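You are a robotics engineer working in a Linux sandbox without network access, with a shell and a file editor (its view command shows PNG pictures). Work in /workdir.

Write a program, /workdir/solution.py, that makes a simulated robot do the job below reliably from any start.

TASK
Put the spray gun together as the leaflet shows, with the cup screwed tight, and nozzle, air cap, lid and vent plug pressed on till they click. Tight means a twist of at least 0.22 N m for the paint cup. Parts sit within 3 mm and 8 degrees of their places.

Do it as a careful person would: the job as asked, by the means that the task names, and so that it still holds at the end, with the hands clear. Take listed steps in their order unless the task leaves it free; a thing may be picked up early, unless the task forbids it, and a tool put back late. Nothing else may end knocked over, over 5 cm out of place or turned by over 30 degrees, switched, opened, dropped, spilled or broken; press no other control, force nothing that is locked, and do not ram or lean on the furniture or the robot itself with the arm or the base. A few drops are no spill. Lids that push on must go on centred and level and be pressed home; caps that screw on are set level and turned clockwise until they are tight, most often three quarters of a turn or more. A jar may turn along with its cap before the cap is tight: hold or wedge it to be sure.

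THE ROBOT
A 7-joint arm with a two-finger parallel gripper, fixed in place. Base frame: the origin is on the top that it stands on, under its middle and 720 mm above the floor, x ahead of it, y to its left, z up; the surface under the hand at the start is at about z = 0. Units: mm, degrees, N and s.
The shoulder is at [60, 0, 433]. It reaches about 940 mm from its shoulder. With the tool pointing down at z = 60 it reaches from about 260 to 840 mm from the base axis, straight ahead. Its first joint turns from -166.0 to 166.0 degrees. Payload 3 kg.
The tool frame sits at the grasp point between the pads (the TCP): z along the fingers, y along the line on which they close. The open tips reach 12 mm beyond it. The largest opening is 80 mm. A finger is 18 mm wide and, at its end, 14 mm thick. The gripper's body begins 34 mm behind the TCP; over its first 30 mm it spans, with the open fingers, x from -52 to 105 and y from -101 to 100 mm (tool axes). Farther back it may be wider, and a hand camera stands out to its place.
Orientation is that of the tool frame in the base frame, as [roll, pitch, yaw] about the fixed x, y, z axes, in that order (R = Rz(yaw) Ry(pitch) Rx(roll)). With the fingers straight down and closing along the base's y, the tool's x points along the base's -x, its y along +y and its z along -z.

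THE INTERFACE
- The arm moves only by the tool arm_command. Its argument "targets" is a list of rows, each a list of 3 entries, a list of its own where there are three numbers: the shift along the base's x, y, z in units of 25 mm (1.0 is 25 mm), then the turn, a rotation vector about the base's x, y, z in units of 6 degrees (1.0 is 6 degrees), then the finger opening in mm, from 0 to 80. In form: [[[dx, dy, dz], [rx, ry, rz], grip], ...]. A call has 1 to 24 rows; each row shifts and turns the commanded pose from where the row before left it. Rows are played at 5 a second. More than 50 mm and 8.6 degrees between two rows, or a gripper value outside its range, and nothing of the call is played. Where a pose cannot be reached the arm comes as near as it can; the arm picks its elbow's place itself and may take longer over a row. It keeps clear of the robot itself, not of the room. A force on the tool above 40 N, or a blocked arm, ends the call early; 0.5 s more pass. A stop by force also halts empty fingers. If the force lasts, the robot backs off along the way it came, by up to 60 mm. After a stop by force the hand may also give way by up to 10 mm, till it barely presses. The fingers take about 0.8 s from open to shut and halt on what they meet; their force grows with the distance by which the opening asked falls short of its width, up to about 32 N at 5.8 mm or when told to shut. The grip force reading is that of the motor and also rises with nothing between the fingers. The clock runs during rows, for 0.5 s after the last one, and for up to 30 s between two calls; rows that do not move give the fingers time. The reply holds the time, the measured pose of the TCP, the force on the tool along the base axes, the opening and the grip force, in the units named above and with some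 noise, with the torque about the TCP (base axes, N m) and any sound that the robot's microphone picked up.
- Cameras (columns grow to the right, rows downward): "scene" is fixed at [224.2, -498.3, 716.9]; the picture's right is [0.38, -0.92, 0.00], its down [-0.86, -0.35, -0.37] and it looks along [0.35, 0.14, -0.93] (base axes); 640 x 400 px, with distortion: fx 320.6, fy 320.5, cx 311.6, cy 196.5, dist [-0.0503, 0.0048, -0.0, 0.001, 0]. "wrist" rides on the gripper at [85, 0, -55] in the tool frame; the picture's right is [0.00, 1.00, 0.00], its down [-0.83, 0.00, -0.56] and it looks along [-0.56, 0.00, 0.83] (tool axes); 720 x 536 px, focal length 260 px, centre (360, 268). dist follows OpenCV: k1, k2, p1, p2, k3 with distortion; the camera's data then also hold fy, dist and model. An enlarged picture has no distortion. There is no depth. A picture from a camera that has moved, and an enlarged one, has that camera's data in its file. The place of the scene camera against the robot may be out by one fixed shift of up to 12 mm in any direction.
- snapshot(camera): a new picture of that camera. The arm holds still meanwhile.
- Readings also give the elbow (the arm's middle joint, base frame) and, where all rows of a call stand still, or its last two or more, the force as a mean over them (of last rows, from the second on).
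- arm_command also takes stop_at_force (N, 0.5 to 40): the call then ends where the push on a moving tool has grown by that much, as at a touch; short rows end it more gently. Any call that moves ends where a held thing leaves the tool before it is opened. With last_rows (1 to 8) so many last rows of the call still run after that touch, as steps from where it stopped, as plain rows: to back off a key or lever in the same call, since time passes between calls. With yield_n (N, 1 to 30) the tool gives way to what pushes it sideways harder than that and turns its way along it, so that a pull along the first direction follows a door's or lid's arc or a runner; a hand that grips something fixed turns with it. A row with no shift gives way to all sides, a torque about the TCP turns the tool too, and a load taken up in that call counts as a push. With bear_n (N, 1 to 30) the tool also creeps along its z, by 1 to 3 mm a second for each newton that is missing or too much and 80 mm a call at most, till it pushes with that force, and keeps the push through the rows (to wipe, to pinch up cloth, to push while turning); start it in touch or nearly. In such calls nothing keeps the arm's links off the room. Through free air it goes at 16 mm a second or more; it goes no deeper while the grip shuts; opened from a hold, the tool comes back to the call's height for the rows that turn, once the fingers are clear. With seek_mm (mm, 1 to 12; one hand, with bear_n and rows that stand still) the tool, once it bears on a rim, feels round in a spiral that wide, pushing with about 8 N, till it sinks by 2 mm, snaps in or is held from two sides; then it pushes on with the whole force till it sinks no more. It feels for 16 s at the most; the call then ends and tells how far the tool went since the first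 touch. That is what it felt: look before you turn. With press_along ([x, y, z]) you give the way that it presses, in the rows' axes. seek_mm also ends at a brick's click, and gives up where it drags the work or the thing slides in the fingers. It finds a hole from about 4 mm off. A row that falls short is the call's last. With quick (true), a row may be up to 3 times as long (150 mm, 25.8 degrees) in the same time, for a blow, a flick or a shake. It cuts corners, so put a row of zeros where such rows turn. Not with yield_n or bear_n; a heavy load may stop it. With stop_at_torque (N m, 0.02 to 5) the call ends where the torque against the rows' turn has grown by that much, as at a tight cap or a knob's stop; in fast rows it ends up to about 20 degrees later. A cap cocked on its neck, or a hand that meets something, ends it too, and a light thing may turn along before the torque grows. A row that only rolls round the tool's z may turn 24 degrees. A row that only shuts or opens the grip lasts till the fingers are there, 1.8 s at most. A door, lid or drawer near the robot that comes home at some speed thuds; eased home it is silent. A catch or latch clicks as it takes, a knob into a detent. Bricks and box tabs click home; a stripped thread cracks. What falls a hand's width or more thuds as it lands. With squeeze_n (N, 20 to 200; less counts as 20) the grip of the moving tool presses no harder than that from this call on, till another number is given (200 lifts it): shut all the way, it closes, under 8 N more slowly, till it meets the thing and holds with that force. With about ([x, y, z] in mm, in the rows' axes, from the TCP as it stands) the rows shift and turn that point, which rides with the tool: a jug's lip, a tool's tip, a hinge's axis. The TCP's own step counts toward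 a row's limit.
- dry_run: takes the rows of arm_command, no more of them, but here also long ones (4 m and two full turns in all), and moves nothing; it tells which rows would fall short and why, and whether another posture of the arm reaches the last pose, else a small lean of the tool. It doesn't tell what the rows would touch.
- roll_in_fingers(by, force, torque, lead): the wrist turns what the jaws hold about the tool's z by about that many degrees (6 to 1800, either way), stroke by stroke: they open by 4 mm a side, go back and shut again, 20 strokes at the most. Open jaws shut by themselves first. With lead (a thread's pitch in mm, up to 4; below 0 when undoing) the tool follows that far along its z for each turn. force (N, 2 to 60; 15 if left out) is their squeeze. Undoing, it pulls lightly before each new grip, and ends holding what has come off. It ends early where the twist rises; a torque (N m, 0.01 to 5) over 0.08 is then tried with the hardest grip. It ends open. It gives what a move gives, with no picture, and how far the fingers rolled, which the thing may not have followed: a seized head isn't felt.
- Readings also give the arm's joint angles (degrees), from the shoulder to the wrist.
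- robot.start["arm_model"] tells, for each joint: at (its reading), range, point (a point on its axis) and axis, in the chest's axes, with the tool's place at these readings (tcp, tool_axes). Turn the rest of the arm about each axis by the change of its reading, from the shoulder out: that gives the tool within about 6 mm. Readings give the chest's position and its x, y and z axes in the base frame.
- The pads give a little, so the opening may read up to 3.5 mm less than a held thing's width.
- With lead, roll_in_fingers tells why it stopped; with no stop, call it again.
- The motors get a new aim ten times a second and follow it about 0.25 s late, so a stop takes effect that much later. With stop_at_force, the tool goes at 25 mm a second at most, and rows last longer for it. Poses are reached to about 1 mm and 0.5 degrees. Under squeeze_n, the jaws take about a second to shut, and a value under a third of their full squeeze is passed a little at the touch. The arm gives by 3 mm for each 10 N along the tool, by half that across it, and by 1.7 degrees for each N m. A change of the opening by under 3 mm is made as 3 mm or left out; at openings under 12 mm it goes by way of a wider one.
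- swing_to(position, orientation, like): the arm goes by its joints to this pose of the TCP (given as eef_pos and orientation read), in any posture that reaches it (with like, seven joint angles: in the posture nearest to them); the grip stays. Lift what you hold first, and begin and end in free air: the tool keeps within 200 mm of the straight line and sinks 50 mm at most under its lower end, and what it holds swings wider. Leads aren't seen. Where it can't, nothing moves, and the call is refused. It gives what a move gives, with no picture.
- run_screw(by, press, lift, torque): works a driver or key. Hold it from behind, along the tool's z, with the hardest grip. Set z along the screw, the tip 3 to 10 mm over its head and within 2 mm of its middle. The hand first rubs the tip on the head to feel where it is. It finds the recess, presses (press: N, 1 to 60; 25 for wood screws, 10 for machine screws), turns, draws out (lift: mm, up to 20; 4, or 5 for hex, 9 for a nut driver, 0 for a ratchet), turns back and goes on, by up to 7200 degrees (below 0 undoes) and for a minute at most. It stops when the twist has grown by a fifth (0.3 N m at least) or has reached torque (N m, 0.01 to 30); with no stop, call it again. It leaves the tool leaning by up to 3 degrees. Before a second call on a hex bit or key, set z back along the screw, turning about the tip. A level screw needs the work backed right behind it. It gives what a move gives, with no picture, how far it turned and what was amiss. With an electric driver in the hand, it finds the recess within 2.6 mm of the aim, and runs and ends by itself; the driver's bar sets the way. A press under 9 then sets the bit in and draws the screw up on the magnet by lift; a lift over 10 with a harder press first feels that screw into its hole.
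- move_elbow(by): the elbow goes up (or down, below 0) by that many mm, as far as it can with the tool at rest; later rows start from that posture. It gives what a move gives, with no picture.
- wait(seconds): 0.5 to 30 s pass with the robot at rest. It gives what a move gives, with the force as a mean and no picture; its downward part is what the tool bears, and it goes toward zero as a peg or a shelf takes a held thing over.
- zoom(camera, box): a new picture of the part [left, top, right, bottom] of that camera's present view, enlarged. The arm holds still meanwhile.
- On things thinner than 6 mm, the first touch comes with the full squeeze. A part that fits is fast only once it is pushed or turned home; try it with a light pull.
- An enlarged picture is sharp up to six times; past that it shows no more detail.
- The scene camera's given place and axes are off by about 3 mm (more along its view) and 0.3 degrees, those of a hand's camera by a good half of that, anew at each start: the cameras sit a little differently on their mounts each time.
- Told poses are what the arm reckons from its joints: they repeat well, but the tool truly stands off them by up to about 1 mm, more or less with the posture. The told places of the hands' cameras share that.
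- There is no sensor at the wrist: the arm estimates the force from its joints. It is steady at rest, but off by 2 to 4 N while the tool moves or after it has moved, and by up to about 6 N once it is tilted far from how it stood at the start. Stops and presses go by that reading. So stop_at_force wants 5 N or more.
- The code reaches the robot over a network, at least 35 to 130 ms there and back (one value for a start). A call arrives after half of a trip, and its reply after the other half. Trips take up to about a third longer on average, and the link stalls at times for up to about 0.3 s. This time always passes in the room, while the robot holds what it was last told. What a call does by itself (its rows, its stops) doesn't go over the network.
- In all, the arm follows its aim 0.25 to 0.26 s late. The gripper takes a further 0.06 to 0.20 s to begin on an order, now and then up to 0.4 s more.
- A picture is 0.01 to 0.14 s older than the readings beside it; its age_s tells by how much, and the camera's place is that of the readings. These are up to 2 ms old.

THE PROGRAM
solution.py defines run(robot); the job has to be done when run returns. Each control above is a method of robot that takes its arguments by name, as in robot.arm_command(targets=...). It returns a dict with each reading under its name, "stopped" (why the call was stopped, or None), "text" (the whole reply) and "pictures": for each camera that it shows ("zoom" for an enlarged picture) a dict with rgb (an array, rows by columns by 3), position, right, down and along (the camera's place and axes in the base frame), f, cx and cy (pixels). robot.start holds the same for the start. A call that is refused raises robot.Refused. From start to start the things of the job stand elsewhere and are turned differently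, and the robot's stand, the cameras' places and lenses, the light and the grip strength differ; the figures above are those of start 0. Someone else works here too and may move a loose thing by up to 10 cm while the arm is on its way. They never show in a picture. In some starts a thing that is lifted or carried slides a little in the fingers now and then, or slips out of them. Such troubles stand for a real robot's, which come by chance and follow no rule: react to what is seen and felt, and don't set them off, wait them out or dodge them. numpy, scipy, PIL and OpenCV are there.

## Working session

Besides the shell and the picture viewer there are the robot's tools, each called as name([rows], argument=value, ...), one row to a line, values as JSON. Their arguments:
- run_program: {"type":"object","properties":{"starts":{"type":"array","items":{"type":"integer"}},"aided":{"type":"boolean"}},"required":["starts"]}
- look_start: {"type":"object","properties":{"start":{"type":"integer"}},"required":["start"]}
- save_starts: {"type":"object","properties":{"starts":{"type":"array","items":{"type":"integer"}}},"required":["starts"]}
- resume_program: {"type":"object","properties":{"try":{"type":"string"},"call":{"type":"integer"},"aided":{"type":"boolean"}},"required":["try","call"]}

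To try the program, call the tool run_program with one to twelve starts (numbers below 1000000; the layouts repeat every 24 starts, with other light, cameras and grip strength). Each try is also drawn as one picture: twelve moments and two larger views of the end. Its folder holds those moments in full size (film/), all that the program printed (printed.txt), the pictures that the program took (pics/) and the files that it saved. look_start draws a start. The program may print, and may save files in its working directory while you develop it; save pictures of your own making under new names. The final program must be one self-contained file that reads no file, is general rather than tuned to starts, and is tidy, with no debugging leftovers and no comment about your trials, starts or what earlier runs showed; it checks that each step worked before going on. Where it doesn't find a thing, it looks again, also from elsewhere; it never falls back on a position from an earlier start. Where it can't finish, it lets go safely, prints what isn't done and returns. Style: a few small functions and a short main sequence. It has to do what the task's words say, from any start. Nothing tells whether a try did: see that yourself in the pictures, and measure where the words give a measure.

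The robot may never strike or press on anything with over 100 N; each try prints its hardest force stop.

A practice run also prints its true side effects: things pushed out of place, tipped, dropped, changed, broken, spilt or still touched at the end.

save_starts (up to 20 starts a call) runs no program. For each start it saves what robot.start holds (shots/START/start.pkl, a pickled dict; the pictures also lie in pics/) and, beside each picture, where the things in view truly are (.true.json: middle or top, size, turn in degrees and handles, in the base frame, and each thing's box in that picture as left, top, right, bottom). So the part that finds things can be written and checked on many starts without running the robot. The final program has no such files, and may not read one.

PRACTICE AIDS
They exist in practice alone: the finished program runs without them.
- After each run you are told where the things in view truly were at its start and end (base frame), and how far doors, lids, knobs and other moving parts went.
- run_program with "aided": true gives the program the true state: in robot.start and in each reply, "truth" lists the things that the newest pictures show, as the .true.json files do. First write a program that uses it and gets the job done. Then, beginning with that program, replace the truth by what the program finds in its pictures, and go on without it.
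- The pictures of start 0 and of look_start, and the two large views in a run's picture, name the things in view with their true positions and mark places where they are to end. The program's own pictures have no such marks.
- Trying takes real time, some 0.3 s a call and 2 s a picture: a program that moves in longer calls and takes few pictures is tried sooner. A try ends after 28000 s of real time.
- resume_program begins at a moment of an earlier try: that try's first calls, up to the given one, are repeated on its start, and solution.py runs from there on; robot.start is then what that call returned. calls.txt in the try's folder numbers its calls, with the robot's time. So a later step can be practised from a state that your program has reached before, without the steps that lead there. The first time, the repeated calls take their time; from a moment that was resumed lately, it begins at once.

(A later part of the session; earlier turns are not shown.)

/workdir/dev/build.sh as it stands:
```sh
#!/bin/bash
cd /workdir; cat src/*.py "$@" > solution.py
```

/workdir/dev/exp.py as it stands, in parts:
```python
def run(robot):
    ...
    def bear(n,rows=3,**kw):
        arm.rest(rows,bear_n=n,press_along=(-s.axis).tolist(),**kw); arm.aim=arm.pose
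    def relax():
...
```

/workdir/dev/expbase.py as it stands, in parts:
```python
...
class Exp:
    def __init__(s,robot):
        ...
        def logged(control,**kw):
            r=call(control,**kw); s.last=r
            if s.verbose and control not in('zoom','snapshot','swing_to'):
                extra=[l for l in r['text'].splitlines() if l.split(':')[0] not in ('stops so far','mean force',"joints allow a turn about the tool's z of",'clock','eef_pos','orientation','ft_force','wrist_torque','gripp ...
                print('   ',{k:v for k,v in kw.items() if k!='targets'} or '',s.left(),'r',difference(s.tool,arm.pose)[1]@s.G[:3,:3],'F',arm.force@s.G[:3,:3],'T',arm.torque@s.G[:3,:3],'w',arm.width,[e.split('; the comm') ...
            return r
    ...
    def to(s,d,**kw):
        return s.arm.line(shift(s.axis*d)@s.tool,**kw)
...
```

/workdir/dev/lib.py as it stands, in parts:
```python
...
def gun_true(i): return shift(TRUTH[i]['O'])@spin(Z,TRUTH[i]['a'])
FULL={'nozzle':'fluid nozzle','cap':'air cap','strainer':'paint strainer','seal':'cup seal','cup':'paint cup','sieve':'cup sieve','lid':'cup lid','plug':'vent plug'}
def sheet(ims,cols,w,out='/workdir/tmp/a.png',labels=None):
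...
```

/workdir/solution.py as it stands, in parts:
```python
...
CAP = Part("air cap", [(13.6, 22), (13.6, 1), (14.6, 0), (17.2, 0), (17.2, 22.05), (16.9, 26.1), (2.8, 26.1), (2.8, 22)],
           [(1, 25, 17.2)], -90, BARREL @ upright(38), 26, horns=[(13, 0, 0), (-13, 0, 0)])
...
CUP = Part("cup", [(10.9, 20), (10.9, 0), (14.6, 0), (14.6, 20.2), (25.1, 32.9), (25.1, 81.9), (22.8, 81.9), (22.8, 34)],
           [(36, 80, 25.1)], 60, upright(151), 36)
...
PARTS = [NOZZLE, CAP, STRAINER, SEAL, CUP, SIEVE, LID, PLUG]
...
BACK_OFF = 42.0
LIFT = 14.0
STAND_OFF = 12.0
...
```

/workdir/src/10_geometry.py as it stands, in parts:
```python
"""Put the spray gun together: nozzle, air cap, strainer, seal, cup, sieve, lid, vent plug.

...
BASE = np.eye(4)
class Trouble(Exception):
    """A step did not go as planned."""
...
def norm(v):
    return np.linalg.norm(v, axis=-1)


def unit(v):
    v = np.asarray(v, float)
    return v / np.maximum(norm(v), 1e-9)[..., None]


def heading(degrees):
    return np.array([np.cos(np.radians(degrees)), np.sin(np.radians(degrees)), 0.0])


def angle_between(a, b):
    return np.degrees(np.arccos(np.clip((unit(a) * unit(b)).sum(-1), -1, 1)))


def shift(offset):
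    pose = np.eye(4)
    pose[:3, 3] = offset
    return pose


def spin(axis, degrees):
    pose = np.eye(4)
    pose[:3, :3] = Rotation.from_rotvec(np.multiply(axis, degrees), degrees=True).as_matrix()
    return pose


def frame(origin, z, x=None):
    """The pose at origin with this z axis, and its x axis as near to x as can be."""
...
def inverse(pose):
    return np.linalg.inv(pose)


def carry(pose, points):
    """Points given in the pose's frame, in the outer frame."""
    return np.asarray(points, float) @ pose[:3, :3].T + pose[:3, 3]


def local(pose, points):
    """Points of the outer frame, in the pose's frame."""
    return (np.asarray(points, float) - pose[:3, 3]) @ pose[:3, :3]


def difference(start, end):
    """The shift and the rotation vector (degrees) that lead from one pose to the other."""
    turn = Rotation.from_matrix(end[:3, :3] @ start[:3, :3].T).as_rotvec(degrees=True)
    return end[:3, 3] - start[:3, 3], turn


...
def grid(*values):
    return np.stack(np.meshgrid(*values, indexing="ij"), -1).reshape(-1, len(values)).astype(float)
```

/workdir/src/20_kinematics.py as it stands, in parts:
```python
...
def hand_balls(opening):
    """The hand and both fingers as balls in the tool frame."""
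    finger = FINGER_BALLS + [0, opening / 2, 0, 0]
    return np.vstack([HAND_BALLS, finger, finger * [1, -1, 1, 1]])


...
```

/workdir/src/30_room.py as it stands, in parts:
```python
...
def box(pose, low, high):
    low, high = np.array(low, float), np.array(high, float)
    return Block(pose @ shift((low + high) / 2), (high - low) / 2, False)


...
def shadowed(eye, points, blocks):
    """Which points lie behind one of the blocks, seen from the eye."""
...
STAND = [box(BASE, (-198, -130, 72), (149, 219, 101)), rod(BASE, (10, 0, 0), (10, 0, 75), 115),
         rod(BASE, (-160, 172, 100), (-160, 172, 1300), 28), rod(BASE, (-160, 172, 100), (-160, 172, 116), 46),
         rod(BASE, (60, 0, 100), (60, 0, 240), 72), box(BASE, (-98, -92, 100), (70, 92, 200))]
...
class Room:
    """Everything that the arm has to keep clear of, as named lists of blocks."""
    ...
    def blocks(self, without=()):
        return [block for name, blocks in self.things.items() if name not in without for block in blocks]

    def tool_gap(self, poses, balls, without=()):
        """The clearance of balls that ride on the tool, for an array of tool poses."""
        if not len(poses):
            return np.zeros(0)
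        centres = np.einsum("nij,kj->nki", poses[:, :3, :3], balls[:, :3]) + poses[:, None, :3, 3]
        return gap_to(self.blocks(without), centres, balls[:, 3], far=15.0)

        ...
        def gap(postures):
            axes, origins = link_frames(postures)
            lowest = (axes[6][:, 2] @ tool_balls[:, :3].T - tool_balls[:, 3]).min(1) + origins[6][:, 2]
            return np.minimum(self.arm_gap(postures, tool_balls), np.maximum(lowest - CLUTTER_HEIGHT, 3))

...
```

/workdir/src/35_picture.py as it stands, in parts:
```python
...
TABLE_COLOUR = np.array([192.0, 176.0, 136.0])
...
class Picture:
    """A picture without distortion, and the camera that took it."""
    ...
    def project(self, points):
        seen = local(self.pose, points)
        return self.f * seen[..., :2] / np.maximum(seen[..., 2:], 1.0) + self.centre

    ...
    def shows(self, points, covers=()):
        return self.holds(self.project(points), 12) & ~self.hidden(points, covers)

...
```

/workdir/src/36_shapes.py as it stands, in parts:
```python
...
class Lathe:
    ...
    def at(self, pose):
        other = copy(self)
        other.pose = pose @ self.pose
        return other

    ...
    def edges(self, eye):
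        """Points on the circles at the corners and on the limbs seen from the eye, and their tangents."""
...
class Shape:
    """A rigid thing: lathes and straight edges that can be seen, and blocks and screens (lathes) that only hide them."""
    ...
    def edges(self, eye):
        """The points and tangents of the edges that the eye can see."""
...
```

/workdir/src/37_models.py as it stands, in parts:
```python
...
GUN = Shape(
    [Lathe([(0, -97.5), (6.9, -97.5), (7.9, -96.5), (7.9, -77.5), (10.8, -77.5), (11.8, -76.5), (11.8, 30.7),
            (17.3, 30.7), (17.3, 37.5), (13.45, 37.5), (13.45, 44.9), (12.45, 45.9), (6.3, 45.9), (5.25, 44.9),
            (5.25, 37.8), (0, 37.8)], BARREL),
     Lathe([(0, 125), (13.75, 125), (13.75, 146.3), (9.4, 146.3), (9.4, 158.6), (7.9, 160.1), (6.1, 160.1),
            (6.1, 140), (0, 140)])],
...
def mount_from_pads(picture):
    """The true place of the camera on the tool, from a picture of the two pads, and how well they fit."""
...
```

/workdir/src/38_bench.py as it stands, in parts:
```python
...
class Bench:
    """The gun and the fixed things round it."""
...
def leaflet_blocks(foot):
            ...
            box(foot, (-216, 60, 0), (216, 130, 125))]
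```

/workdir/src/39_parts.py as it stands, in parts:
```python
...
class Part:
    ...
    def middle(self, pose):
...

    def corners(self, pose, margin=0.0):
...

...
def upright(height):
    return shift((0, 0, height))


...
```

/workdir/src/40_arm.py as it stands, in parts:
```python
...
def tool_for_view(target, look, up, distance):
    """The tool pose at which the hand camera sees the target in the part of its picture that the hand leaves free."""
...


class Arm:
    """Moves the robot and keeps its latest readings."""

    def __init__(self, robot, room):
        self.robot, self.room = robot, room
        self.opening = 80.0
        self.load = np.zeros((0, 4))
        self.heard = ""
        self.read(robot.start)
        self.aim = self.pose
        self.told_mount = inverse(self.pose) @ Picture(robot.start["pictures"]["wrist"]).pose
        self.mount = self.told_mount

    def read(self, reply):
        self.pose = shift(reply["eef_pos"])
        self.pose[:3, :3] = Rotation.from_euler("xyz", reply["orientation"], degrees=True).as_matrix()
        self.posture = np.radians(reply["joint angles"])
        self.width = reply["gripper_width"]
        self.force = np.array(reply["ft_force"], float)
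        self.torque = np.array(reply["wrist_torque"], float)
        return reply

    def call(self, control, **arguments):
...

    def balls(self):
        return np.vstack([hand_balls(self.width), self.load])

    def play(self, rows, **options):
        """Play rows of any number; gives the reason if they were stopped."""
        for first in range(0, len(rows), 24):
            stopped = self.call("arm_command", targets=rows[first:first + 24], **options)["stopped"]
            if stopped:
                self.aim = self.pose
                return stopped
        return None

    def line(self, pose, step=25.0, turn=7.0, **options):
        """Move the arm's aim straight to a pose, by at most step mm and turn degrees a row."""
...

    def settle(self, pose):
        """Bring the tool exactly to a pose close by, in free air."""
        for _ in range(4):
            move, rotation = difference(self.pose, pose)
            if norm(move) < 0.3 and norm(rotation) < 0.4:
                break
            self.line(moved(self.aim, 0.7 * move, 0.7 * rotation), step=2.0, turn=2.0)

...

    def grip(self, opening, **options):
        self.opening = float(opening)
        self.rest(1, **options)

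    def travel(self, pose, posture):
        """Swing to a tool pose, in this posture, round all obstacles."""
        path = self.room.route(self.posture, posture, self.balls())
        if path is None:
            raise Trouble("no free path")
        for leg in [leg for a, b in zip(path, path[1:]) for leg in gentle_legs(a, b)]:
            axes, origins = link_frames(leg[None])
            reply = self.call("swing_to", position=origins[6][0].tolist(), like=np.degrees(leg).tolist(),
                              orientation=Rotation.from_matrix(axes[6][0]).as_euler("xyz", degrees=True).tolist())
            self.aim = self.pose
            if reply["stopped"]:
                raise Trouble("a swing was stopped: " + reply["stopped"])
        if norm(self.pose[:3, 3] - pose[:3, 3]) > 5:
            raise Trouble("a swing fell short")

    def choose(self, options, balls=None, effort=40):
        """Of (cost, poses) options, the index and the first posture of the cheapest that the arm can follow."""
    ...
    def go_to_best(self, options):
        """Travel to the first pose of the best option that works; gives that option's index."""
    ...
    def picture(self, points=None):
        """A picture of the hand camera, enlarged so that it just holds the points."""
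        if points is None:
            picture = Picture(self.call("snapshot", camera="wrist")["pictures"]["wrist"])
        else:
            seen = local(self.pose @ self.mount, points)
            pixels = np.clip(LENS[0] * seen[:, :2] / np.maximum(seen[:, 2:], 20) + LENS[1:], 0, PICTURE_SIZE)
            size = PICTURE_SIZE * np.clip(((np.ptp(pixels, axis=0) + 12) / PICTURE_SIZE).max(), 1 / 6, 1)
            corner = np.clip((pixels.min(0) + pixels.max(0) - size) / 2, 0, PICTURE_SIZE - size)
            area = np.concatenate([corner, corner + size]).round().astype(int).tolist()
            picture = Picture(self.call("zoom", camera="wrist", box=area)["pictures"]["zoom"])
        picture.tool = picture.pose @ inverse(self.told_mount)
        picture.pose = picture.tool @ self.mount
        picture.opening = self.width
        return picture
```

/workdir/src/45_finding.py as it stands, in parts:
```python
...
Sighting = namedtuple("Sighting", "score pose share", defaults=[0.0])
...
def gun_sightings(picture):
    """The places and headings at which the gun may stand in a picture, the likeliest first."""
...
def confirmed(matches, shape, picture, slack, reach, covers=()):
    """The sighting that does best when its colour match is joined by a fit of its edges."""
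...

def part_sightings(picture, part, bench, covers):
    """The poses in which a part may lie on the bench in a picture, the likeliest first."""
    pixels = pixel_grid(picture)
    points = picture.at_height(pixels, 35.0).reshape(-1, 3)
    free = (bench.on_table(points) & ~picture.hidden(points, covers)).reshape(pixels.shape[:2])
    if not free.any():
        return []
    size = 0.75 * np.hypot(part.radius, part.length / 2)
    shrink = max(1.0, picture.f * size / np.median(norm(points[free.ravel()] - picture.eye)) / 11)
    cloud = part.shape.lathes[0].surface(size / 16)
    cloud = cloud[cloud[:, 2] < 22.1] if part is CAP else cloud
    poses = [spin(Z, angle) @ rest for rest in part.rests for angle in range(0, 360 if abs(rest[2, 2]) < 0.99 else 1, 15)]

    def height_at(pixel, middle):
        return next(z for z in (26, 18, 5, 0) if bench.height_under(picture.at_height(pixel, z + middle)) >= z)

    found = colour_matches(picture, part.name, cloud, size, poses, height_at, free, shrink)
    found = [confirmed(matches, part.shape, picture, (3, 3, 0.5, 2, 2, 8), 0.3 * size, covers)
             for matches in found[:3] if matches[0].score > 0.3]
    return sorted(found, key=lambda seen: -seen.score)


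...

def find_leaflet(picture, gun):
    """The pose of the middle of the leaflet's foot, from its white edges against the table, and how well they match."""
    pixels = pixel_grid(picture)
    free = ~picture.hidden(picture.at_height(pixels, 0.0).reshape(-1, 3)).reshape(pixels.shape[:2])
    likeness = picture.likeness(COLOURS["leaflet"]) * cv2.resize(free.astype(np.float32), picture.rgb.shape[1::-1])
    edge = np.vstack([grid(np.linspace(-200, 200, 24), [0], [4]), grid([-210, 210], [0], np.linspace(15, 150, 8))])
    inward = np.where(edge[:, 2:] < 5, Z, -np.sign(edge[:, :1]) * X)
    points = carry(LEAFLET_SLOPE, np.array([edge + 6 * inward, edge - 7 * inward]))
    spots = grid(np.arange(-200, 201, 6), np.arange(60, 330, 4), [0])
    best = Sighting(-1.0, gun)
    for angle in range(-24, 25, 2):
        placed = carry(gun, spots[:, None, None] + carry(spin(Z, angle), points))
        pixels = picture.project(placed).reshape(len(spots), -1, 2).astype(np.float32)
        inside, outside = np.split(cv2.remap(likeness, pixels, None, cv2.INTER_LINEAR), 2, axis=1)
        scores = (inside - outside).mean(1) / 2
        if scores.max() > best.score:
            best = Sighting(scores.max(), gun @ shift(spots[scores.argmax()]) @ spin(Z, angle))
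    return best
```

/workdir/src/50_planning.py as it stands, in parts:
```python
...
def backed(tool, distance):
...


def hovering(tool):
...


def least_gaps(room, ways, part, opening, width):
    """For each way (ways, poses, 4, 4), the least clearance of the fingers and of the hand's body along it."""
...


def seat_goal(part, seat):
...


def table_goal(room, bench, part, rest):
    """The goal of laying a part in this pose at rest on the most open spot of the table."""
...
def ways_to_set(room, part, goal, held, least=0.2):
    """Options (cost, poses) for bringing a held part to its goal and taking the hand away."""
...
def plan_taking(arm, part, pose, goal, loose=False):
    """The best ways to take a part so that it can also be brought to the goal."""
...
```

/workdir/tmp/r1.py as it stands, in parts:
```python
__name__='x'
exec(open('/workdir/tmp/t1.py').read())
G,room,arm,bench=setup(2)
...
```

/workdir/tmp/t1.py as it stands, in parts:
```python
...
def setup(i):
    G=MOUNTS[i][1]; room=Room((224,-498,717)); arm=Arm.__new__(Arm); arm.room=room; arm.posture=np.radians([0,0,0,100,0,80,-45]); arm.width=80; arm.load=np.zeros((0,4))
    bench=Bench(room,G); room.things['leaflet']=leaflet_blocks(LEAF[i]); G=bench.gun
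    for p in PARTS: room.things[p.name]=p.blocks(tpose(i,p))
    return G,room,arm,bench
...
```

```bash
cd /workdir && python3 - <<'E'
def sub(f,a,b,n=1):
    s=open(f).read(); assert a in s,(f,a); open(f,'w').write(s.replace(a,b) if n==0 else s.replace(a,b,n))
sub('src/40_arm.py','''        self.opening = 80.0
        self.load = np.zeros((0, 4))
        self.heard = ""
''','''        self.opening, self.heard, self.table_colour = 80.0, "", TABLE_COLOUR
        self.part, self.held = None, None
''')
sub('src/40_arm.py','''    """Moves the robot and keeps its latest readings."""''','''    """Moves the robot and keeps its latest readings, the part that it holds, and that part's pose in the tool frame."""''')
sub('src/40_arm.py','''        self.torque = np.array(reply["wrist_torque"], float)
''','')
sub('src/40_arm.py','''        return np.vstack([hand_balls(self.width), self.load])
''','''        return np.vstack([hand_balls(self.width), self.part.balls(self.held)]) if self.part else hand_balls(self.width)
''')
sub('src/40_arm.py','''    def settle(self, pose):''','''    def move(self, pose, step=25.0, **options):
        """Move straight to a pose through what should be free air."""
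        stopped = self.line(pose, step, **options)
        if stopped:
            raise Trouble("a move was stopped: " + stopped)
        if norm(self.pose[:3, 3] - pose[:3, 3]) > 6:
            raise Trouble("a move fell short")

    def settle(self, pose):''')
sub('src/40_arm.py','''    def grip(self, opening, **options):
        self.opening = float(opening)
        self.rest(1, **options)
''','''    def bear(self, direction, force, rows=3, **options):
        """Creep along a direction till the tool pushes with that force."""
        self.rest(rows, bear_n=force, press_along=unit(direction).tolist(), **options)
        self.aim = self.pose

    def grip(self, opening):
        if opening != self.opening:
            self.opening = float(opening)
            self.rest()
''')
sub('src/40_arm.py','''        """A picture of the hand camera, enlarged so that it just holds the points."""
''','''        """A picture of the hand camera at rest, enlarged so that it just holds the points."""
        self.rest()
''')
sub('src/40_arm.py','        picture.opening = self.width\n','        picture.opening, picture.table_colour = self.width, self.table_colour\n')
sub('tmp/t1.py','arm.load=np.zeros((0,4))','arm.part=None')
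E
cat > src/60_looking.py <<'E'
# ---------------------------------------------------------------- looking at the work

GOOD_FIT = 0.5


class Job:
    """The arm, and what is known of the work: the poses of the loose parts and of those on the gun."""

    def __init__(self, robot):
        self.room = Room(robot.start["pictures"]["scene"]["position"])
        self.arm = Arm(robot, self.room)
        self.bench = None
        self.loose, self.mounted, self.last_seen = {}, {}, {}

    def seat(self, part):
        return self.bench.gun @ part.seat.pose

    def forget(self, part):
        for known in (self.loose, self.mounted):
            known.pop(part, None)
        self.room.things.pop(part.name, None)

    def note(self, part, pose, known):
        self.forget(part)
        known[part], self.last_seen[part] = pose, part.middle(pose)
        self.room.things[part.name] = part.blocks(pose)

    def covers(self, *without):
        """The blocks that can hide things on the table."""
        return self.room.blocks(["table", "fixtures", "wall", *(part.name for part in [*self.loose, *without])])

    def assembly(self, without):
        """The lathes of the gun and of the parts on it, in the gun's frame."""
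        return GUN.lathes + [lathe.at(inverse(self.bench.gun) @ pose) for part, pose in self.mounted.items()
                             if part is not without for lathe in part.shape.lathes]


def go_to_view(arm, points, distance, covers=(), weights=None, tilt=0.0):
    """Bring the hand camera to where it looks down on the points at about that tilt, with little in the way."""
    target, options = (points.min(0) + points.max(0)) / 2, []
    for slant, side in [(0, 0)] + [(slant, side) for slant in (15, 30, 45, 60) for side in range(0, 360, 30)]:
        look = carry(spin(heading(side), slant), -Z)
        hidden = np.average(shadowed(target - look * distance, points, covers), weights=weights)
        options += [(abs(slant - tilt) / 15 + 12 * hidden, [tool_for_view(target, look, heading(up), distance)])
                    for up in range(0, 360, 30)]
    gaps = arm.room.tool_gap(np.array([poses[0] for _, poses in options]), arm.balls())
    arm.go_to_best([option for option, gap in zip(options, gaps) if gap > 12])


def calibrate_camera(arm):
    """Find how the hand camera really sits on the tool, from the finger pads."""
    for _ in range(3):
        mount, share = mount_from_pads(arm.picture(carry(arm.pose, grid([-9, 9], [-56, 56], [-8, 12]))))
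        if share > 0.6:
            arm.mount = mount
            return
        arm.line(arm.pose @ spin(Z, 25))


def find_gun(arm):
    """The rough pose of the gun: glimpsed from afar, and confirmed from above."""
    pictures = [Picture(shot) for shot in arm.robot.start["pictures"].values()]
    for bearing in (0, 50, -50, 100, -100, 0):
        glimpses = sorted((matches[0] for picture in pictures for matches in gun_sightings(picture)), key=lambda seen: -seen.score)
        for glimpse in [seen for seen in glimpses if seen.score > 0.15 and norm(seen.pose[:3, 3]) < 950][:3]:
            around = glimpse.pose[:3, 3] + grid([-130, 130], [-130, 130], [110])
            go_to_view(arm, around, 330)
            picture = arm.picture(around)
            found = [confirmed(matches, GUN, picture, (5, 5, 0.5, 0.05, 0.05, 6), 7) for matches in gun_sightings(picture)[:3]]
            if found and max(seen.share for seen in found) > 0.45:
                return max(found, key=lambda seen: seen.share).pose
        go_to_view(arm, 480 * heading(bearing)[None], 560)
        pictures = [arm.picture(), Picture(arm.call("snapshot", camera="scene")["pictures"]["scene"])]
    raise Trouble("the gun was not found")


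def measure_gun(job):
    """Measure the gun closely, from three sides of one place above it."""
    arm, gun, pictures = job.arm, job.bench.gun, []
    above = frame(carry(gun, 215 * Z), -Z, gun[:3, 0])
    options = [(abs(start) % 90 / 45, [above @ spin(Z, start + turn) for turn in range(-90, 91, 30)]) for start in range(0, 360, 45)]
    options = [option for option in options if job.room.tool_gap(np.array(option[1]), arm.balls()).min() > 10]
    for pose in options[arm.go_to_best(options)][1][::3]:
        arm.move(pose, turn=20)
        pictures.append(arm.picture(carry(gun, grid([-100, 50], [-18, 18], [110, 162]))))
    gun, share = fit(GUN, gun, pictures, (3, 3, 2, 0.05, 0.05, 2), 4)
    if share < 0.45:
        raise Trouble("the gun could not be measured")
    job.bench = Bench(job.room, gun)


def measure_leaflet(job):
    """Take the colour of the table, and find the leaflet, which stands somewhere behind the gun."""
    arm, gun = job.arm, job.bench.gun
    job.room.things["leaflet"] = [box(gun @ shift((0, 90, 0)) @ spin(X, -27), (-330, 0, 0), (330, 200, 305))]
    table = carry(gun, grid(np.arange(-450, 450, 15), np.arange(-280, 120, 15), [0]))
    for tilt in (0, 25, 40):
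        go_to_view(arm, carry(gun, grid([-250, 0, 250], [-100, 200], [0])), 520, tilt=tilt)
        picture = arm.picture()
        columns, rows = picture.project(table[picture.shows(table, STAND)]).astype(int).T
        arm.table_colour = picture.table_colour = np.median(picture.rgb[rows, columns], 0)
        leaflet = find_leaflet(picture, gun)
        if leaflet.score > 0.3:
            job.room.things["leaflet"] = leaflet_blocks(leaflet.pose)
            return


def identify(job, picture, parts):
    """Note those of the parts that a picture shows; what looks like two of them goes to the better match."""
    found = [(seen, part) for part in parts for seen in part_sightings(picture, part, job.bench, job.covers())]
    for seen, part in sorted(found, key=lambda pair: -pair[0].score):
        taken = any(norm(other.middle(pose) - part.middle(seen.pose)) < 0.8 * max(other.radius, part.radius)
                    for other, pose in job.loose.items())
        if seen.score > 0.42 and part not in job.loose and not taken and job.seems_right(part, seen):
            job.note(part, seen.pose, job.loose)


def look_closely(job, part, pose):
    """Look for a part round a pose, from near by and from more than one side if need be."""
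    for tilt in (10, 40):
        go_to_view(job.arm, carry(pose, part.skin), 200, job.covers(part), tilt=tilt)
        seen = best_sighting(job, part, job.arm.picture(part.corners(pose, 25)))
        if seen.score > 0.52:
            return seen
    return None


def best_sighting(job, part, picture):
    others = [block for other, pose in job.loose.items() if other is not part for block in other.blocks(pose)]
    found = part_sightings(picture, part, job.bench, job.covers(part) + others)
    return found[0] if found else Sighting(0.0, BASE)


def survey(job, parts):
    """Look over the table, the likeliest stretches first, till the parts are found."""
    plan = grid(np.arange(-630, 661, 30), np.arange(-370, 421, 30), [12])
    spots = carry(job.bench.gun, plan)
    worth = np.where((np.abs(plan[:, 0]) < 470) & (plan[:, 1] > -290) & (plan[:, 1] < 200), 1.0, 0.1)
    for part in set(parts) & set(job.last_seen):
        worth += 8 * (norm((spots - job.last_seen[part])[:, :2]) < 130)
    worth *= ~shadowed(carry(job.bench.gun, (0, -100, 500)), spots, job.room.things["leaflet"] + STAND[1:])
    nearby = norm(spots[:, None] - spots) < 230
    for _ in range(16):
        missing = [part for part in parts if part not in job.loose]
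        if not missing:
            return
        near = nearby[np.argmax(nearby @ worth)]
        try:
            go_to_view(job.arm, spots[near], 440, job.covers(), worth[near] ** 2)
            picture = job.arm.picture(spots[near])
            worth[picture.shows(spots, job.covers())] *= 0.1
            identify(job, picture, missing)
        except Trouble as trouble:
            print("A view was left out:", trouble)
        worth[near] *= 0.7
E
python3 - <<'E'
s=open('/workdir/src/60_looking.py').read()
s=s.replace('''        if seen.score > 0.42 and part not in job.loose and not taken and job.seems_right(part, seen):
            job.note(part, seen.pose, job.loose)
''','''        if seen.score > 0.42 and part not in job.loose and not taken:
            seen = seen if seen.score > 0.64 else look_closely(job, part, seen.pose)
            if seen:
                job.note(part, seen.pose, job.loose)
''')
s+='''

def best_fit(shape, guesses, picture, slack, reach, **options):
    return max((fit(shape, guess, [picture], slack, reach, **options) for guess in guesses), key=lambda found: found[1])


def look_before_taking(job, part):
    """Bring the pose of a loose part up to date, with the hand right over it."""
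    arm, pose = job.arm, job.loose[part]
    rolls = [pose @ spin(Z, roll) for roll in (range(0, 180, 20) if part is CAP else [0])]
    seen, share = best_fit(part.shape, rolls, arm.picture(part.corners(pose, 6)), (2, 2, 0.3, 1, 1, 4), 3.5, covers=job.covers(part))
    if share < GOOD_FIT:
        around = best_sighting(job, part, arm.picture(part.corners(pose, 45)))
        if around.score < 0.5:
            job.forget(part)
            raise Trouble("it is no longer where it was")
        seen = around.pose
    job.note(part, seen, job.loose)


def look_in_hand(job):
    """Measure how the part sits in the fingers; tells whether it could be made out."""
    arm, part = job.arm, job.arm.part
    pose, covers = arm.pose @ arm.held, job.room.things["gun"]
    picture = arm.picture(part.corners(pose, 6))
    seen, share = fit(part.shape, pose, [picture], (1, 0.5, 1, 1, 6, 1), 2.5, covers, axes=arm.pose)
    if share < GOOD_FIT or norm(part.middle(seen) - part.middle(pose)) > 1.5:
        pivot = arm.pose @ shift(PAD_MIDDLE)
        guesses = [pivot @ shift(slide) @ spin(Y, turn) @ inverse(pivot) @ pose for turn in (0, -15, 15, -35, 35)
                   for slide in (0 * Z, 5 * Z, -5 * Z, 5 * X, -5 * X)]
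        seen, share = best_fit(part.shape, guesses + [seen], picture, (3, 1, 3, 3, 10, 3), 3.5, covers=covers,
                               size_doubt=0.012, axes=arm.pose)
    if share > 0.4:
        arm.held = inverse(arm.pose) @ seen
    return share > 0.4


def look_at_seat(job, part):
    """The seat of a part as the hand camera sees it from where it is, and the picture that shows it."""
    arm, gun, seat = job.arm, job.bench.gun, job.seat(part)
    picture = arm.picture(carry(seat, grid([-30, 30], [-30, 30], [-30, part.length + 10])))
    covers = arm.part.blocks(arm.pose @ arm.held) if arm.part else part.blocks(seat) + part.blocks(seat @ upright(9))
    aside = 0.3 + angle_between(arm.pose[:3, 2], -Z) / 120
    shape = Shape(job.assembly(part), blocks=GUN.blocks)
    seen, share = fit(shape, gun, [picture], (aside, aside, 0.8, 0.03, 0.03, 0.1), 2.2, covers)
    return (seen @ part.seat.pose if share > 0.3 else seat), picture


def look_on_gun(job, part):
    """Note how a part sits on the gun; gives how far it is proud of its seat, or None if it isn't there."""
    seat, picture = look_at_seat(job, part)
    fitted = []
    for proud in np.arange(0, part.seat.meets + 1, 3):
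        guess = seat @ upright(proud)
        screens = [lathe.at(inverse(part.seat.pose @ upright(proud))) for lathe in job.assembly(part)]
        fitted.append(fit(Shape(part.shape.lathes, screens=screens), guess, [picture], (0.4, 0.4, 2, 3, 3, 4), 2.2, axes=seat))
    pose, share = max(fitted, key=lambda found: found[1])
    if share < 0.35:
        return None
    job.note(part, job.seat(part) @ inverse(seat) @ pose, job.mounted)
    return local(seat, pose[:3, 3])[2]


'''
open('/workdir/src/60_looking.py','w').write(s)
E
cat > src/65_handling.py <<'E'
# ---------------------------------------------------------------- taking parts and laying them down

def rest_for(part, pose):
    """The poses at rest in which to lay a part down: as it lies if that will do, else those nearer to how it goes on."""
    def off(rest):
        return abs(angle_between(rest[:3, 2], Z) - angle_between(part.seat.pose[:3, 2], Z))

    same = min(part.rests, key=lambda rest: abs(rest[2, 2] - pose[2, 2]))
    better = sorted((rest for rest in part.rests if off(rest) < off(same) - 15), key=off, reverse=True)
    return [same] if same[2, 2] > -0.7 else better + [same]


def choose_taking(job, part):
    """Plans for taking a loose part, and the goal to lay it at first if it cannot well go straight on the gun."""
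    pose = job.loose[part]
    direct = plan_taking(job.arm, part, pose, seat_goal(part, job.seat(part)))
    if direct and direct[0].cost < 8:
        return direct, None
    for rest in rest_for(part, pose):
        goal = table_goal(job.room, job.bench, part, rest)
        moves = plan_taking(job.arm, part, pose, goal, loose=True)
        if moves and (not direct or moves[0].cost < direct[0].cost - 3):
            return moves, goal
    if not direct:
        raise Trouble("there is no way to take it")
    return direct, None


def hover(arm, plans):
    """Bring the open hand over a part, by the first plan that the arm can get to."""
    arm.grip(80)
    for plan in plans[:4]:
        try:
            arm.travel(hovering(plan.tool), plan.posture)
            return plan
        except Trouble as trouble:
            problem = trouble
    raise problem


def carried_along(part, before, after):
    """The shift and turn on the table that take a part from one pose to the other."""
    start, end = part.middle(before), part.middle(after)
    lying = abs(before[2, 2]) < 0.97
    turn = np.degrees(np.arctan2(np.cross(before[:3, 2], after[:3, 2])[2], before[:2, 2] @ after[:2, 2])) if lying else 0.0
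    return shift([end[0], end[1], start[2]]) @ spin(Z, turn) @ shift(-start)


def close_on(job, part, plan):
    """Go down on a part from above it, shut the fingers and lift it."""
    arm, tool = job.arm, plan.tool
    arm.grip(plan.opening)
    arm.move(backed(tool, 24), stop_at_force=12)
    arm.move(backed(tool, 5), step=5, stop_at_force=8)
    arm.settle(backed(tool, 5))
    arm.line(backed(arm.aim, -5), step=1.7, stop_at_force=7)
    if norm(arm.pose[:3, 3] - tool[:3, 3]) > 3:
        raise Trouble("the fingers met something")
    arm.grip(0)
    arm.rest()
    arm.part, arm.held = part, shift([1, 0, 1] * local(arm.pose, tool[:3, 3])) @ plan.held
    job.forget(part)
    arm.move(shift(LIFT * Z) @ tool, step=5)
    arm.move(hovering(tool), step=15)


def take(job, part):
    """Take a loose part; gives the goal at which to lay it down first, if any."""
    plans, goal = choose_taking(job, part)
    for _ in range(4):
        pose = job.loose[part]
        plan = hover(job.arm, plans)
        look_before_taking(job, part)
        seen = job.loose[part]
        change = carried_along(part, pose, seen)
        tool = change @ plan.tool
        expected = change @ pose
        fingers, body = least_gaps(job.room, np.array([[backed(tool, back) for back in (0, 8, 20)]]), part, plan.opening, part.width)
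        if (norm(part.middle(seen) - part.middle(pose)) < 6 and angle_between(seen[:3, 2], pose[:3, 2]) < 8
                and (part is not CAP or norm(np.cross(seen[:3, 0], expected[:3, 0])) < 0.1) and fingers > 0.2 and body > 1):
            close_on(job, part, plan._replace(tool=tool))
            return goal
        plans, goal = choose_taking(job, part)
    raise Trouble("it does not hold still")


def let_go(job, known):
    """Open the fingers, note where the part is left, and take the hand away."""
    arm, part = job.arm, job.arm.part
    job.note(part, arm.pose @ arm.held, known)
    arm.part = None
    arm.grip(min(80, arm.width + 9))
    arm.move(backed(arm.pose, BACK_OFF), step=11)
    arm.grip(80)


def lay_down(job, goal=None):
    """Lay the part in the hand gently on an open spot of the table."""
    arm, part = job.arm, job.arm.part
    goals = [goal] if goal else []
    goals += [table_goal(job.room, job.bench, part, rest) for rest in sorted(part.rests, key=lambda rest: -rest[2, 2] * (part.lean >= 0))]
    for drop in (0, 4, 10, 25):
        for goal in goals:
            options = ways_to_set(job.room, part, goal._replace(poses=shift(drop * Z) @ goal.poses), arm.held)
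            if arm.choose(options, effort=1):
                tool = options[arm.go_to_best(options)][1][2]
                arm.move(shift(6 * Z) @ tool, step=5, stop_at_force=10)
                arm.line(shift(-1.5 * Z) @ tool, step=1.5, stop_at_force=6)
                let_go(job, job.loose)
                return
    raise Trouble("there is no way to lay it down")


def can_go_on(job, part):
    """Whether the fingers hold the part across its band, in a way that lets it go on the gun."""
    arm = job.arm
    if abs(arm.width - part.width + 0.7) > 3 or abs(arm.held[1, 2]) > 0.12:
        return False
    return bool(arm.choose(ways_to_set(job.room, part, seat_goal(part, job.seat(part)), arm.held, least=-2), effort=1))


def check_grip(job):
    if job.arm.part and job.arm.width < 3:
        job.last_seen[job.arm.part], job.arm.part = job.arm.pose[:3, 3], None
        raise Trouble("it is not in the fingers")


def fetch(job, part):
    """Get a part into the fingers so that it can go on the gun."""
    for _ in range(5):
        goal = None
        if not job.arm.part:
            survey(job, [part])
            if part not in job.loose:
                raise Trouble("it was not found")
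            goal = take(job, part)
            check_grip(job)
        if look_in_hand(job) and not goal and can_go_on(job, part):
            return
        lay_down(job, goal)
        seen = look_closely(job, part, job.loose[part])
        job.note(part, seen.pose, job.loose) if seen else job.forget(part)
    raise Trouble("it could not be taken the right way")


E
cat > src/70_assembling.py <<'E'
# ---------------------------------------------------------------- putting parts on the gun

TIGHT = 0.33
PITCH = 1.5


def put_on(job, part):
    """Bring the part in the fingers to its socket, feel it in as far as the grip can, and let go."""
    arm, seat = job.arm, job.seat(part)
    options = ways_to_set(job.room, part, seat_goal(part, seat), arm.held, least=-2)
    roll = inverse(seat @ upright(part.seat.proud)) @ options[arm.go_to_best(options)][1][2] @ arm.held

    def tool_at(distance):
        return seat @ upright(distance) @ roll @ inverse(arm.held)

    for seek in (2.5, 4.0, 6.0):
        arm.move(tool_at(part.seat.clear + 7), step=10)
        before = arm.held
        if not look_in_hand(job) or norm(difference(before, arm.held)[1]) > 14:
            raise Trouble("it has slipped in the fingers")
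        seat, _ = look_at_seat(job, part)
        arm.move(tool_at(part.seat.clear + 2), step=4)
        arm.settle(tool_at(part.seat.clear + 2))
        arm.line(shift(seat[:3, 2] * (part.seat.meets - part.seat.clear)) @ arm.aim, step=4, stop_at_force=7)
        arm.bear(-seat[:3, 2], 14 if part.press else 8, seek_mm=seek)
        check_grip(job)
        if local(seat, (arm.pose @ arm.held)[:3, 3])[2] < part.seat.stays:
            let_go(job, job.mounted)
            return
    arm.move(tool_at(part.seat.clear + STAND_OFF), step=10)
    raise Trouble("it does not go into its socket")


def press_home(job, part):
    """Press a part home with the fingers: with their tips from above, with their sides along the barrel."""
    arm, seat, (face, opening, _) = job.arm, job.seat(part), part.press
    out = seat[:3, 2]
    if out[2] > 0.5:
        touches = [frame(carry(seat, (face + 12) * Z), -Z, heading(yaw)) for yaw in range(0, 360, 15)]
    else:
        touches = [frame(carry(seat, (face + 8.8) * Z) + 3.2 * Z, -Z, side * out) for side in (1, -1)]
    ways = [[shift(out * 20 + 35 * Z) @ touch, shift(out * 20) @ touch, touch] for touch in touches]
    fingers, body = least_gaps(job.room, np.array(ways), part, opening, opening)
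    options = [(max(0, 1 - gap / 10), way) for way, gap, near in zip(ways, body, fingers) if gap > 2 and near > 0]
    _, near, touch = options[arm.go_to_best(options)][1]
    arm.grip(opening)
    arm.move(near, step=12)
    arm.settle(near)
    arm.line(shift(out * (part.seat.stays - 19)) @ arm.aim, step=4, stop_at_force=7)
    arm.bear(-out, 28, rows=12)
    if part.press.clicks and "snap" not in arm.heard:
        arm.line(shift(-out * 5) @ arm.aim, step=0.5, stop_at_force=9)
    short = (arm.pose[:3, 3] - touch[:3, 3]) @ out
    arm.move(shift(out * 10) @ near, step=8)
    arm.move(shift(out * 10 + 25 * Z) @ near)
    arm.grip(80)
    return short


def screw_tight(job, part):
    """Take the cup from above and turn it clockwise till the twist says that it is tight."""
    arm, pose = job.arm, job.mounted[part]
    top = frame(carry(job.seat(part), (local(job.seat(part), pose[:3, 3])[2] + 72) * Z), -Z)
    options = [(0.0, [shift(45 * Z) @ top @ spin(Z, start)] + [top @ spin(Z, start + turn) for turn in range(0, 121, 30)])
               for start in range(0, 360, 30)]
    arm.move(options[arm.go_to_best(options)][1][1], step=5, stop_at_force=10)
    arm.grip(0)
    arm.bear(-Z, 5)
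    for _ in range(6):
        reply = arm.call("roll_in_fingers", by=540, force=30, torque=TIGHT, lead=PITCH)
        arm.aim, arm.opening = arm.pose, 80.0
        if "tight" in reply["text"]:
            break
    arm.rest()
    arm.move(frame(arm.pose[:3, 3] + 55 * Z, -Z, arm.pose[:3, 0]), step=11)
    return "tight" in reply["text"]


def make_fast(job, part):
    """Press or screw a part that is on the gun home, and see that it is."""
    proud = look_on_gun(job, part)
    if proud is not None and part is CUP:
        fast = screw_tight(job, part)
    elif proud is not None and part.press:
        short = press_home(job, part)
        fast = "snap" in job.arm.heard or short < 2.2
    else:
        fast = True
    if proud is not None and (part is CUP or part.press):
        proud = look_on_gun(job, part)
    if proud is None:
        job.forget(part)
        raise Trouble("it is not on the gun")
    if not fast or abs(proud) > 2.3 or angle_between(job.mounted[part][:3, 2], job.seat(part)[:3, 2]) > 6:
        raise Trouble("it is not home")
    job.note(part, job.seat(part), job.mounted)


def get_clear(job):
    """After trouble, take the hand back out into free air."""
    arm = job.arm
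    if arm.part and arm.width < 3:
        job.last_seen[arm.part], arm.part = arm.pose[:3, 3], None
    balls = arm.balls()
    ways = [shift(30 * direction) for direction in (-arm.pose[:3, 2], Z, job.bench.gun[:3, 0])]
    gaps = [job.room.tool_gap(np.array([arm.pose, shift(way[:3, 3] / 3) @ arm.pose, way @ arm.pose]), balls) for way in ways]
    if gaps[0][0] < 12:
        arm.line(ways[np.argmax([gap[1:].sum() for gap in gaps])] @ arm.pose, step=5, stop_at_force=15)


def assemble(job, part):
    """Put one part on and make it fast, trying again as long as there is hope."""
    job.arm.heard = ""
    for _ in range(7):
        try:
            if part not in job.mounted:
                fetch(job, part)
                job.arm.heard = ""
                put_on(job, part)
            make_fast(job, part)
            return
        except Trouble as trouble:
            print(f"Trouble with the {part.name}: {trouble}.")
            get_clear(job)
    raise Trouble(f"the {part.name} would not go on")


E
cat > src/80_main.py <<'E'
# ---------------------------------------------------------------- the job

def learn_bench(job):
    calibrate_camera(job.arm)
    job.bench = Bench(job.room, find_gun(job.arm))
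    measure_leaflet(job)
    measure_gun(job)
    survey(job, PARTS)


def leave(job):
    """Lay down what is still in the fingers, and lift the open hand clear of the work."""
    arm = job.arm
    try:
        if arm.part:
            lay_down(job)
        arm.grip(80)
        if job.bench:
            go_to_view(arm, carry(job.bench.gun, [(0, -60, 150)]), 330)
    except Trouble as trouble:
        print(f"The hand could not be parked: {trouble}.")


def run(robot):
    job, left = Job(robot), list(PARTS)
    try:
        learn_bench(job)
        while left:
            assemble(job, left[0])
            print(f"The {left.pop(0).name} is on.")
    except Trouble as trouble:
        print(f"Stopped, as {trouble}. Not done: {', '.join(part.name for part in left)}.")
    leave(job)
E
cat > dev/hooks.py <<'E'


# ================= dev hooks (not in the final program)
import pickle,time,functools,sys
np.set_printoptions(precision=2,suppress=True,linewidth=200)
FULL={'nozzle':'fluid nozzle','air cap':'air cap','strainer':'paint strainer','seal':'cup seal','cup':'paint cup','sieve':'cup sieve','lid':'cup lid','vent plug':'vent plug'}
_S=dict(n=0,job=None,calls=0,fits=[],depth=0,truth={},clock=0,log=None)
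_print=print
def log(*a):
    if _S['log'] is None: _S['log']=open('log.txt','w')
    _print('%4d %5.0f'%(_S['calls'],_S['clock']),' '*_S['depth'],*a,file=_S['log'],flush=True)
def print(*a,**k): log('>>>',*a); _print(*a,**k) if not str(a[0]).endswith('is on.') else None
def dif(a,b): return np.concatenate(difference(a,b))
def keep(name,p,**kw):
    d={k:v for k,v in p.__dict__.items() if k!='smooth'}; d['rgb']=cv2.imencode('.png',d['rgb'])[1]; d.update(kw); pickle.dump(d,open(name+'.pkl','wb'))
def show(name,p,items):
    im=(255*(p.rgb/255.)**0.8).astype(np.uint8).copy()
    for k,(shape,pose) in enumerate(items):
        P,T=shape.edges(local(pose,p.eye)); P=carry(pose,P); ok=~p.hidden(P)
        for (x,y) in p.project(P[ok]):
            if abs(x)<5000 and abs(y)<5000: cv2.circle(im,(int(x*16),int(y*16)),20,[(255,0,255),(0,255,0),(0,255,255)][k%3],-1,cv2.LINE_AA,4)
    _S['n']+=1; n='v%03d_%s'%(_S['n'],name.replace(' ','')); cv2.imwrite(n+'.jpg',im[:,:,::-1])
    j=_S['job']; keep(n,p,items=[pose for _,pose in items],gun=j.bench.gun if j.bench else None,mounted={q.name:v for q,v in j.mounted.items()},loose={q.name:v for q,v in j.loose.items()},leaflet=j.room.things.get('leaflet') and [tuple(b) for b in j.room.things['leaflet']]); return n
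_SKIP=('stops so far','mean force',"joints allow a turn about the tool's z of",'clock','eef_pos','orientation','ft_force','wrist_torque','gripper_width','grasp_force','joint angles','elbow','chest position','chest axes','truth')
def _call(self,control,_f=Arm.call,**kw):
    try: r=_f(self,control,**kw)
    finally: _S['calls']+=1
    _S['clock']=r.get('clock',_S['clock'])
    for t in r.get('truth',[]) or []: _S['truth'][t['name']]=t
    extra=[l[:160] for l in r.get('text','').splitlines() if l.split(':')[0] not in _SKIP] if control not in('zoom','snapshot') else []
    opts={k:v for k,v in kw.items() if k not in('targets','press_along','position','like','orientation','box','camera')}
    if control!='arm_command' and control not in('zoom','snapshot','swing_to') or extra or r.get('stopped') or 'bear_n' in kw:
        j=_S['job']; G=j.bench.gun if j and j.bench else BASE
        log('  .',control,opts,'at',local(G,self.pose[:3,3]),'F',self.force@G[:3,:3],'w',self.width,r.get('stopped') or '',extra)
    return r
Arm.call=_call
def _pic(self,points=None,_f=Arm.picture):
    _S['pic']=p=_f(self,points); return p
Arm.picture=_pic
def _init(self,robot,_f=Job.__init__): _f(self,robot); _S['job']=self
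Job.__init__=_init
def _fit(shape,guess,*a,_f=fit,**k):
    r=_f(shape,guess,*a,**k); _S['fits'].append((shape,guess,*r)); return r
fit=_fit
def wrap(name,after=None):
    f=globals()[name]
    def g(*a,**k):
        t=time.process_time(); n=len(_S['fits']); j=_S['job']; held=j.arm.held; loose=dict(j.loose)
        if after is None: log(name,*[x.name for x in a if isinstance(x,Part)])
        _S['depth']+=1
        try: r=f(*a,**k)
        finally: _S['depth']-=1
        if after: log(name,*after(r,a,_S['fits'][n:],dict(held=held,loose=loose)),'%.1fs'%(time.process_time()-t))
        return r
    globals()[name]=g
def _tr(part,pose):
    t=_S['truth'].get(FULL[part.name]); return ('err',part.middle(pose)-t['centre']) if t else ()
def _best(F): return max(F,key=lambda f:f[3])
def _gl(p): return local(_S['job'].bench.gun,p)
def _plans(r,a,F,o):
    pl=r[0][0]; return a[1].name,'MOVE' if r[1] else 'direct','c%.1f lean %.0f tilt %.0f open %.0f'%(pl.cost,np.degrees(np.arctan2(-pl.held[0,2],-pl.held[2,2])),angle_between(pl.tool[:3,2],-Z),pl.opening-a[1].width),'held',pl.held[:3,3],'at',_gl(a[1].middle(a[0].loose[a[1]])).round()
for n in 'take close_on lay_down put_on screw_tight get_clear survey'.split(): wrap(n)
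wrap('calibrate_camera',lambda r,a,F,o:(['%.2f'%f[3] for f in F],dif(a[0].told_mount,a[0].mount)))
wrap('find_gun',lambda r,a,F,o:(r[:3,3],sorted(['%.2f'%f[3] for f in F])[::-1][:5],show('gun',_S['pic'],[(GUN,r)])))
wrap('measure_gun',lambda r,a,F,o:(dif(*F[-1][1:3]),'%.2f'%F[-1][3]))
wrap('find_leaflet',lambda r,a,F,o:('%.2f'%r.score,_gl(r.pose[:3,3]),a[0].table_colour,show('leaflet',a[0],[])))
wrap('part_sightings',lambda r,a,F,o:(a[1].name,[('%.2f/%.2f'%(s.score,s.share),_gl(a[1].middle(s.pose)).round().tolist(),round(float(angle_between(s.pose[:3,2],Z)))) for s in r]))
wrap('identify',lambda r,a,F,o:(show('survey',a[1],[(p.shape,a[0].loose[p]) for p in a[2] if p in a[0].loose]),[p.name for p in a[2] if p not in a[0].loose]))
wrap('best_sighting',lambda r,a,F,o:(show('close'+a[1].name,a[2],[(a[1].shape,r.pose)]),))
wrap('choose_taking',_plans)
wrap('look_before_taking',lambda r,a,F,o:(dif(o['loose'][a[1]],a[0].loose[a[1]]),'%.2f'%_best(F)[3],*_tr(a[1],a[0].loose[a[1]]),show('pre'+a[1].name,_S['pic'],[(a[1].shape,a[0].loose[a[1]])])))
wrap('look_in_hand',lambda r,a,F,o:(r,dif(o['held'],a[0].arm.held),'%.2f'%F[0][3],'%.2f'%_best(F)[3] if len(F)>1 else '','w',a[0].arm.width,*_tr(a[0].arm.part,a[0].arm.pose@a[0].arm.held),show('hand'+a[0].arm.part.name,_S['pic'],[(a[0].arm.part.shape,_best(F)[2])])))
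wrap('look_at_seat',lambda r,a,F,o:(_gl(F[-1][2][:3,3]),'%.2f'%F[-1][3],show('seat'+a[1].name,r[1],[(F[-1][0],F[-1][2])]) if a[0].arm.part else ''))
wrap('look_on_gun',lambda r,a,F,o:(r if r is None else '%.2f'%r,['%.2f'%f[3] for f in F[1:]],'tilt %.1f'%angle_between(_best(F[1:])[2][:3,2],a[0].seat(a[1])[:3,2]),_gl(_S['truth'][FULL[a[1].name]]['centre'])-carry(a[1].seat.pose,Z*a[1].length/2) if _S['truth'] else '',show('on'+a[1].name,_S['pic'],[(_best(F[1:])[0],_best(F[1:])[2]),(F[0][0],F[0][2])])))
wrap('press_home',lambda r,a,F,o:('short %.2f'%r,a[0].arm.heard))
E
dev/build.sh dev/hooks.py; python3 -c "import solution" && cat dev/sh.py
```

```text
import sys,glob,cv2,numpy as np
d,pat,cols,w=sys.argv[1],sys.argv[2],int(sys.argv[3]),int(sys.argv[4])
fs=sorted(sum((glob.glob(f'/workdir/runs/{d}*/{p}') for p in pat.split(',')),[])); h=int(w*536/720); L=[]
for f in fs:
    if not f.endswith(('jpg','png')): continue
    c=cv2.resize(cv2.imread(f),(w,h),interpolation=cv2.INTER_AREA); t=f.split('/')[3].split('start')[1]+' '+f.split('/')[-1][:-4]
    cv2.putText(c,t,(3,13),0,0.45,(0,0,0),3); cv2.putText(c,t,(3,13),0,0.45,(0,255,255),1); L.append(c)
print(len(L))
while len(L)%cols: L.append(L[0]*0)
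cv2.imwrite('/workdir/tmp/a.png',np.vstack([np.hstack(L[i:i+cols]) for i in range(0,len(L),cols)]))
```

run_program(starts=[2], aided=true)

```text
start 2: the program ran to its end; ended at 176 s after 144 calls; force stops 0; side effects: none; picture: runs/017_start2/film.png
truly, at the start (base frame, mm): paint strainer middle [623.0, 392.0, 19.0], turned 113.0 degrees; cup seal middle [681.0, 337.0, 29.0], turned -135.0 degrees; cup sieve middle [414.0, 68.0, 16.0], turned -171.0 degrees; fluid nozzle middle [364.0, -29.0, 28.0], turned -45.0 degrees; air cap middle [310.0, -83.0, 35.0], turned 45.0 degrees; paint cup middle [595.0, 267.0, 24.0], turned -24.0 degrees; cup lid middle [437.0, -163.0, 18.0], turned -120.0 degrees; vent plug middle [418.0, 178.0, 8.0], turned 150.0 degrees
truly, at the end (base frame, mm): paint strainer middle [623.0, 392.0, 19.0], turned 113.0 degrees; cup seal middle [681.0, 337.0, 29.0], turned -135.0 degrees; cup sieve middle [414.0, 68.0, 16.0], turned -171.0 degrees; fluid nozzle middle [493.0, 71.0, 125.0], turned -45.0 degrees; air cap middle [310.0, -83.0, 35.0], turned 45.0 degrees; paint cup middle [595.0, 267.0, 24.0], turned -24.0 degrees; cup lid middle [437.0, -163.0, 18.0], turned -120.0 degrees; vent plug middle [418.0, 178.0, 8.0], turned 150.0 degrees
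Trouble with the nozzle: a move fell short.
Trouble with the nozzle: a move fell short.
Trouble with the nozzle: a move fell short.
Trouble with the nozzle: a move fell short.
Trouble with the nozzle: a move fell short.
Trouble with the nozzle: a move fell short.
Trouble with the nozzle: a move fell short.
Stopped, as the nozzle would not go on. Not done: nozzle, air cap, strainer, seal, cup, sieve, lid, vent plug.
```

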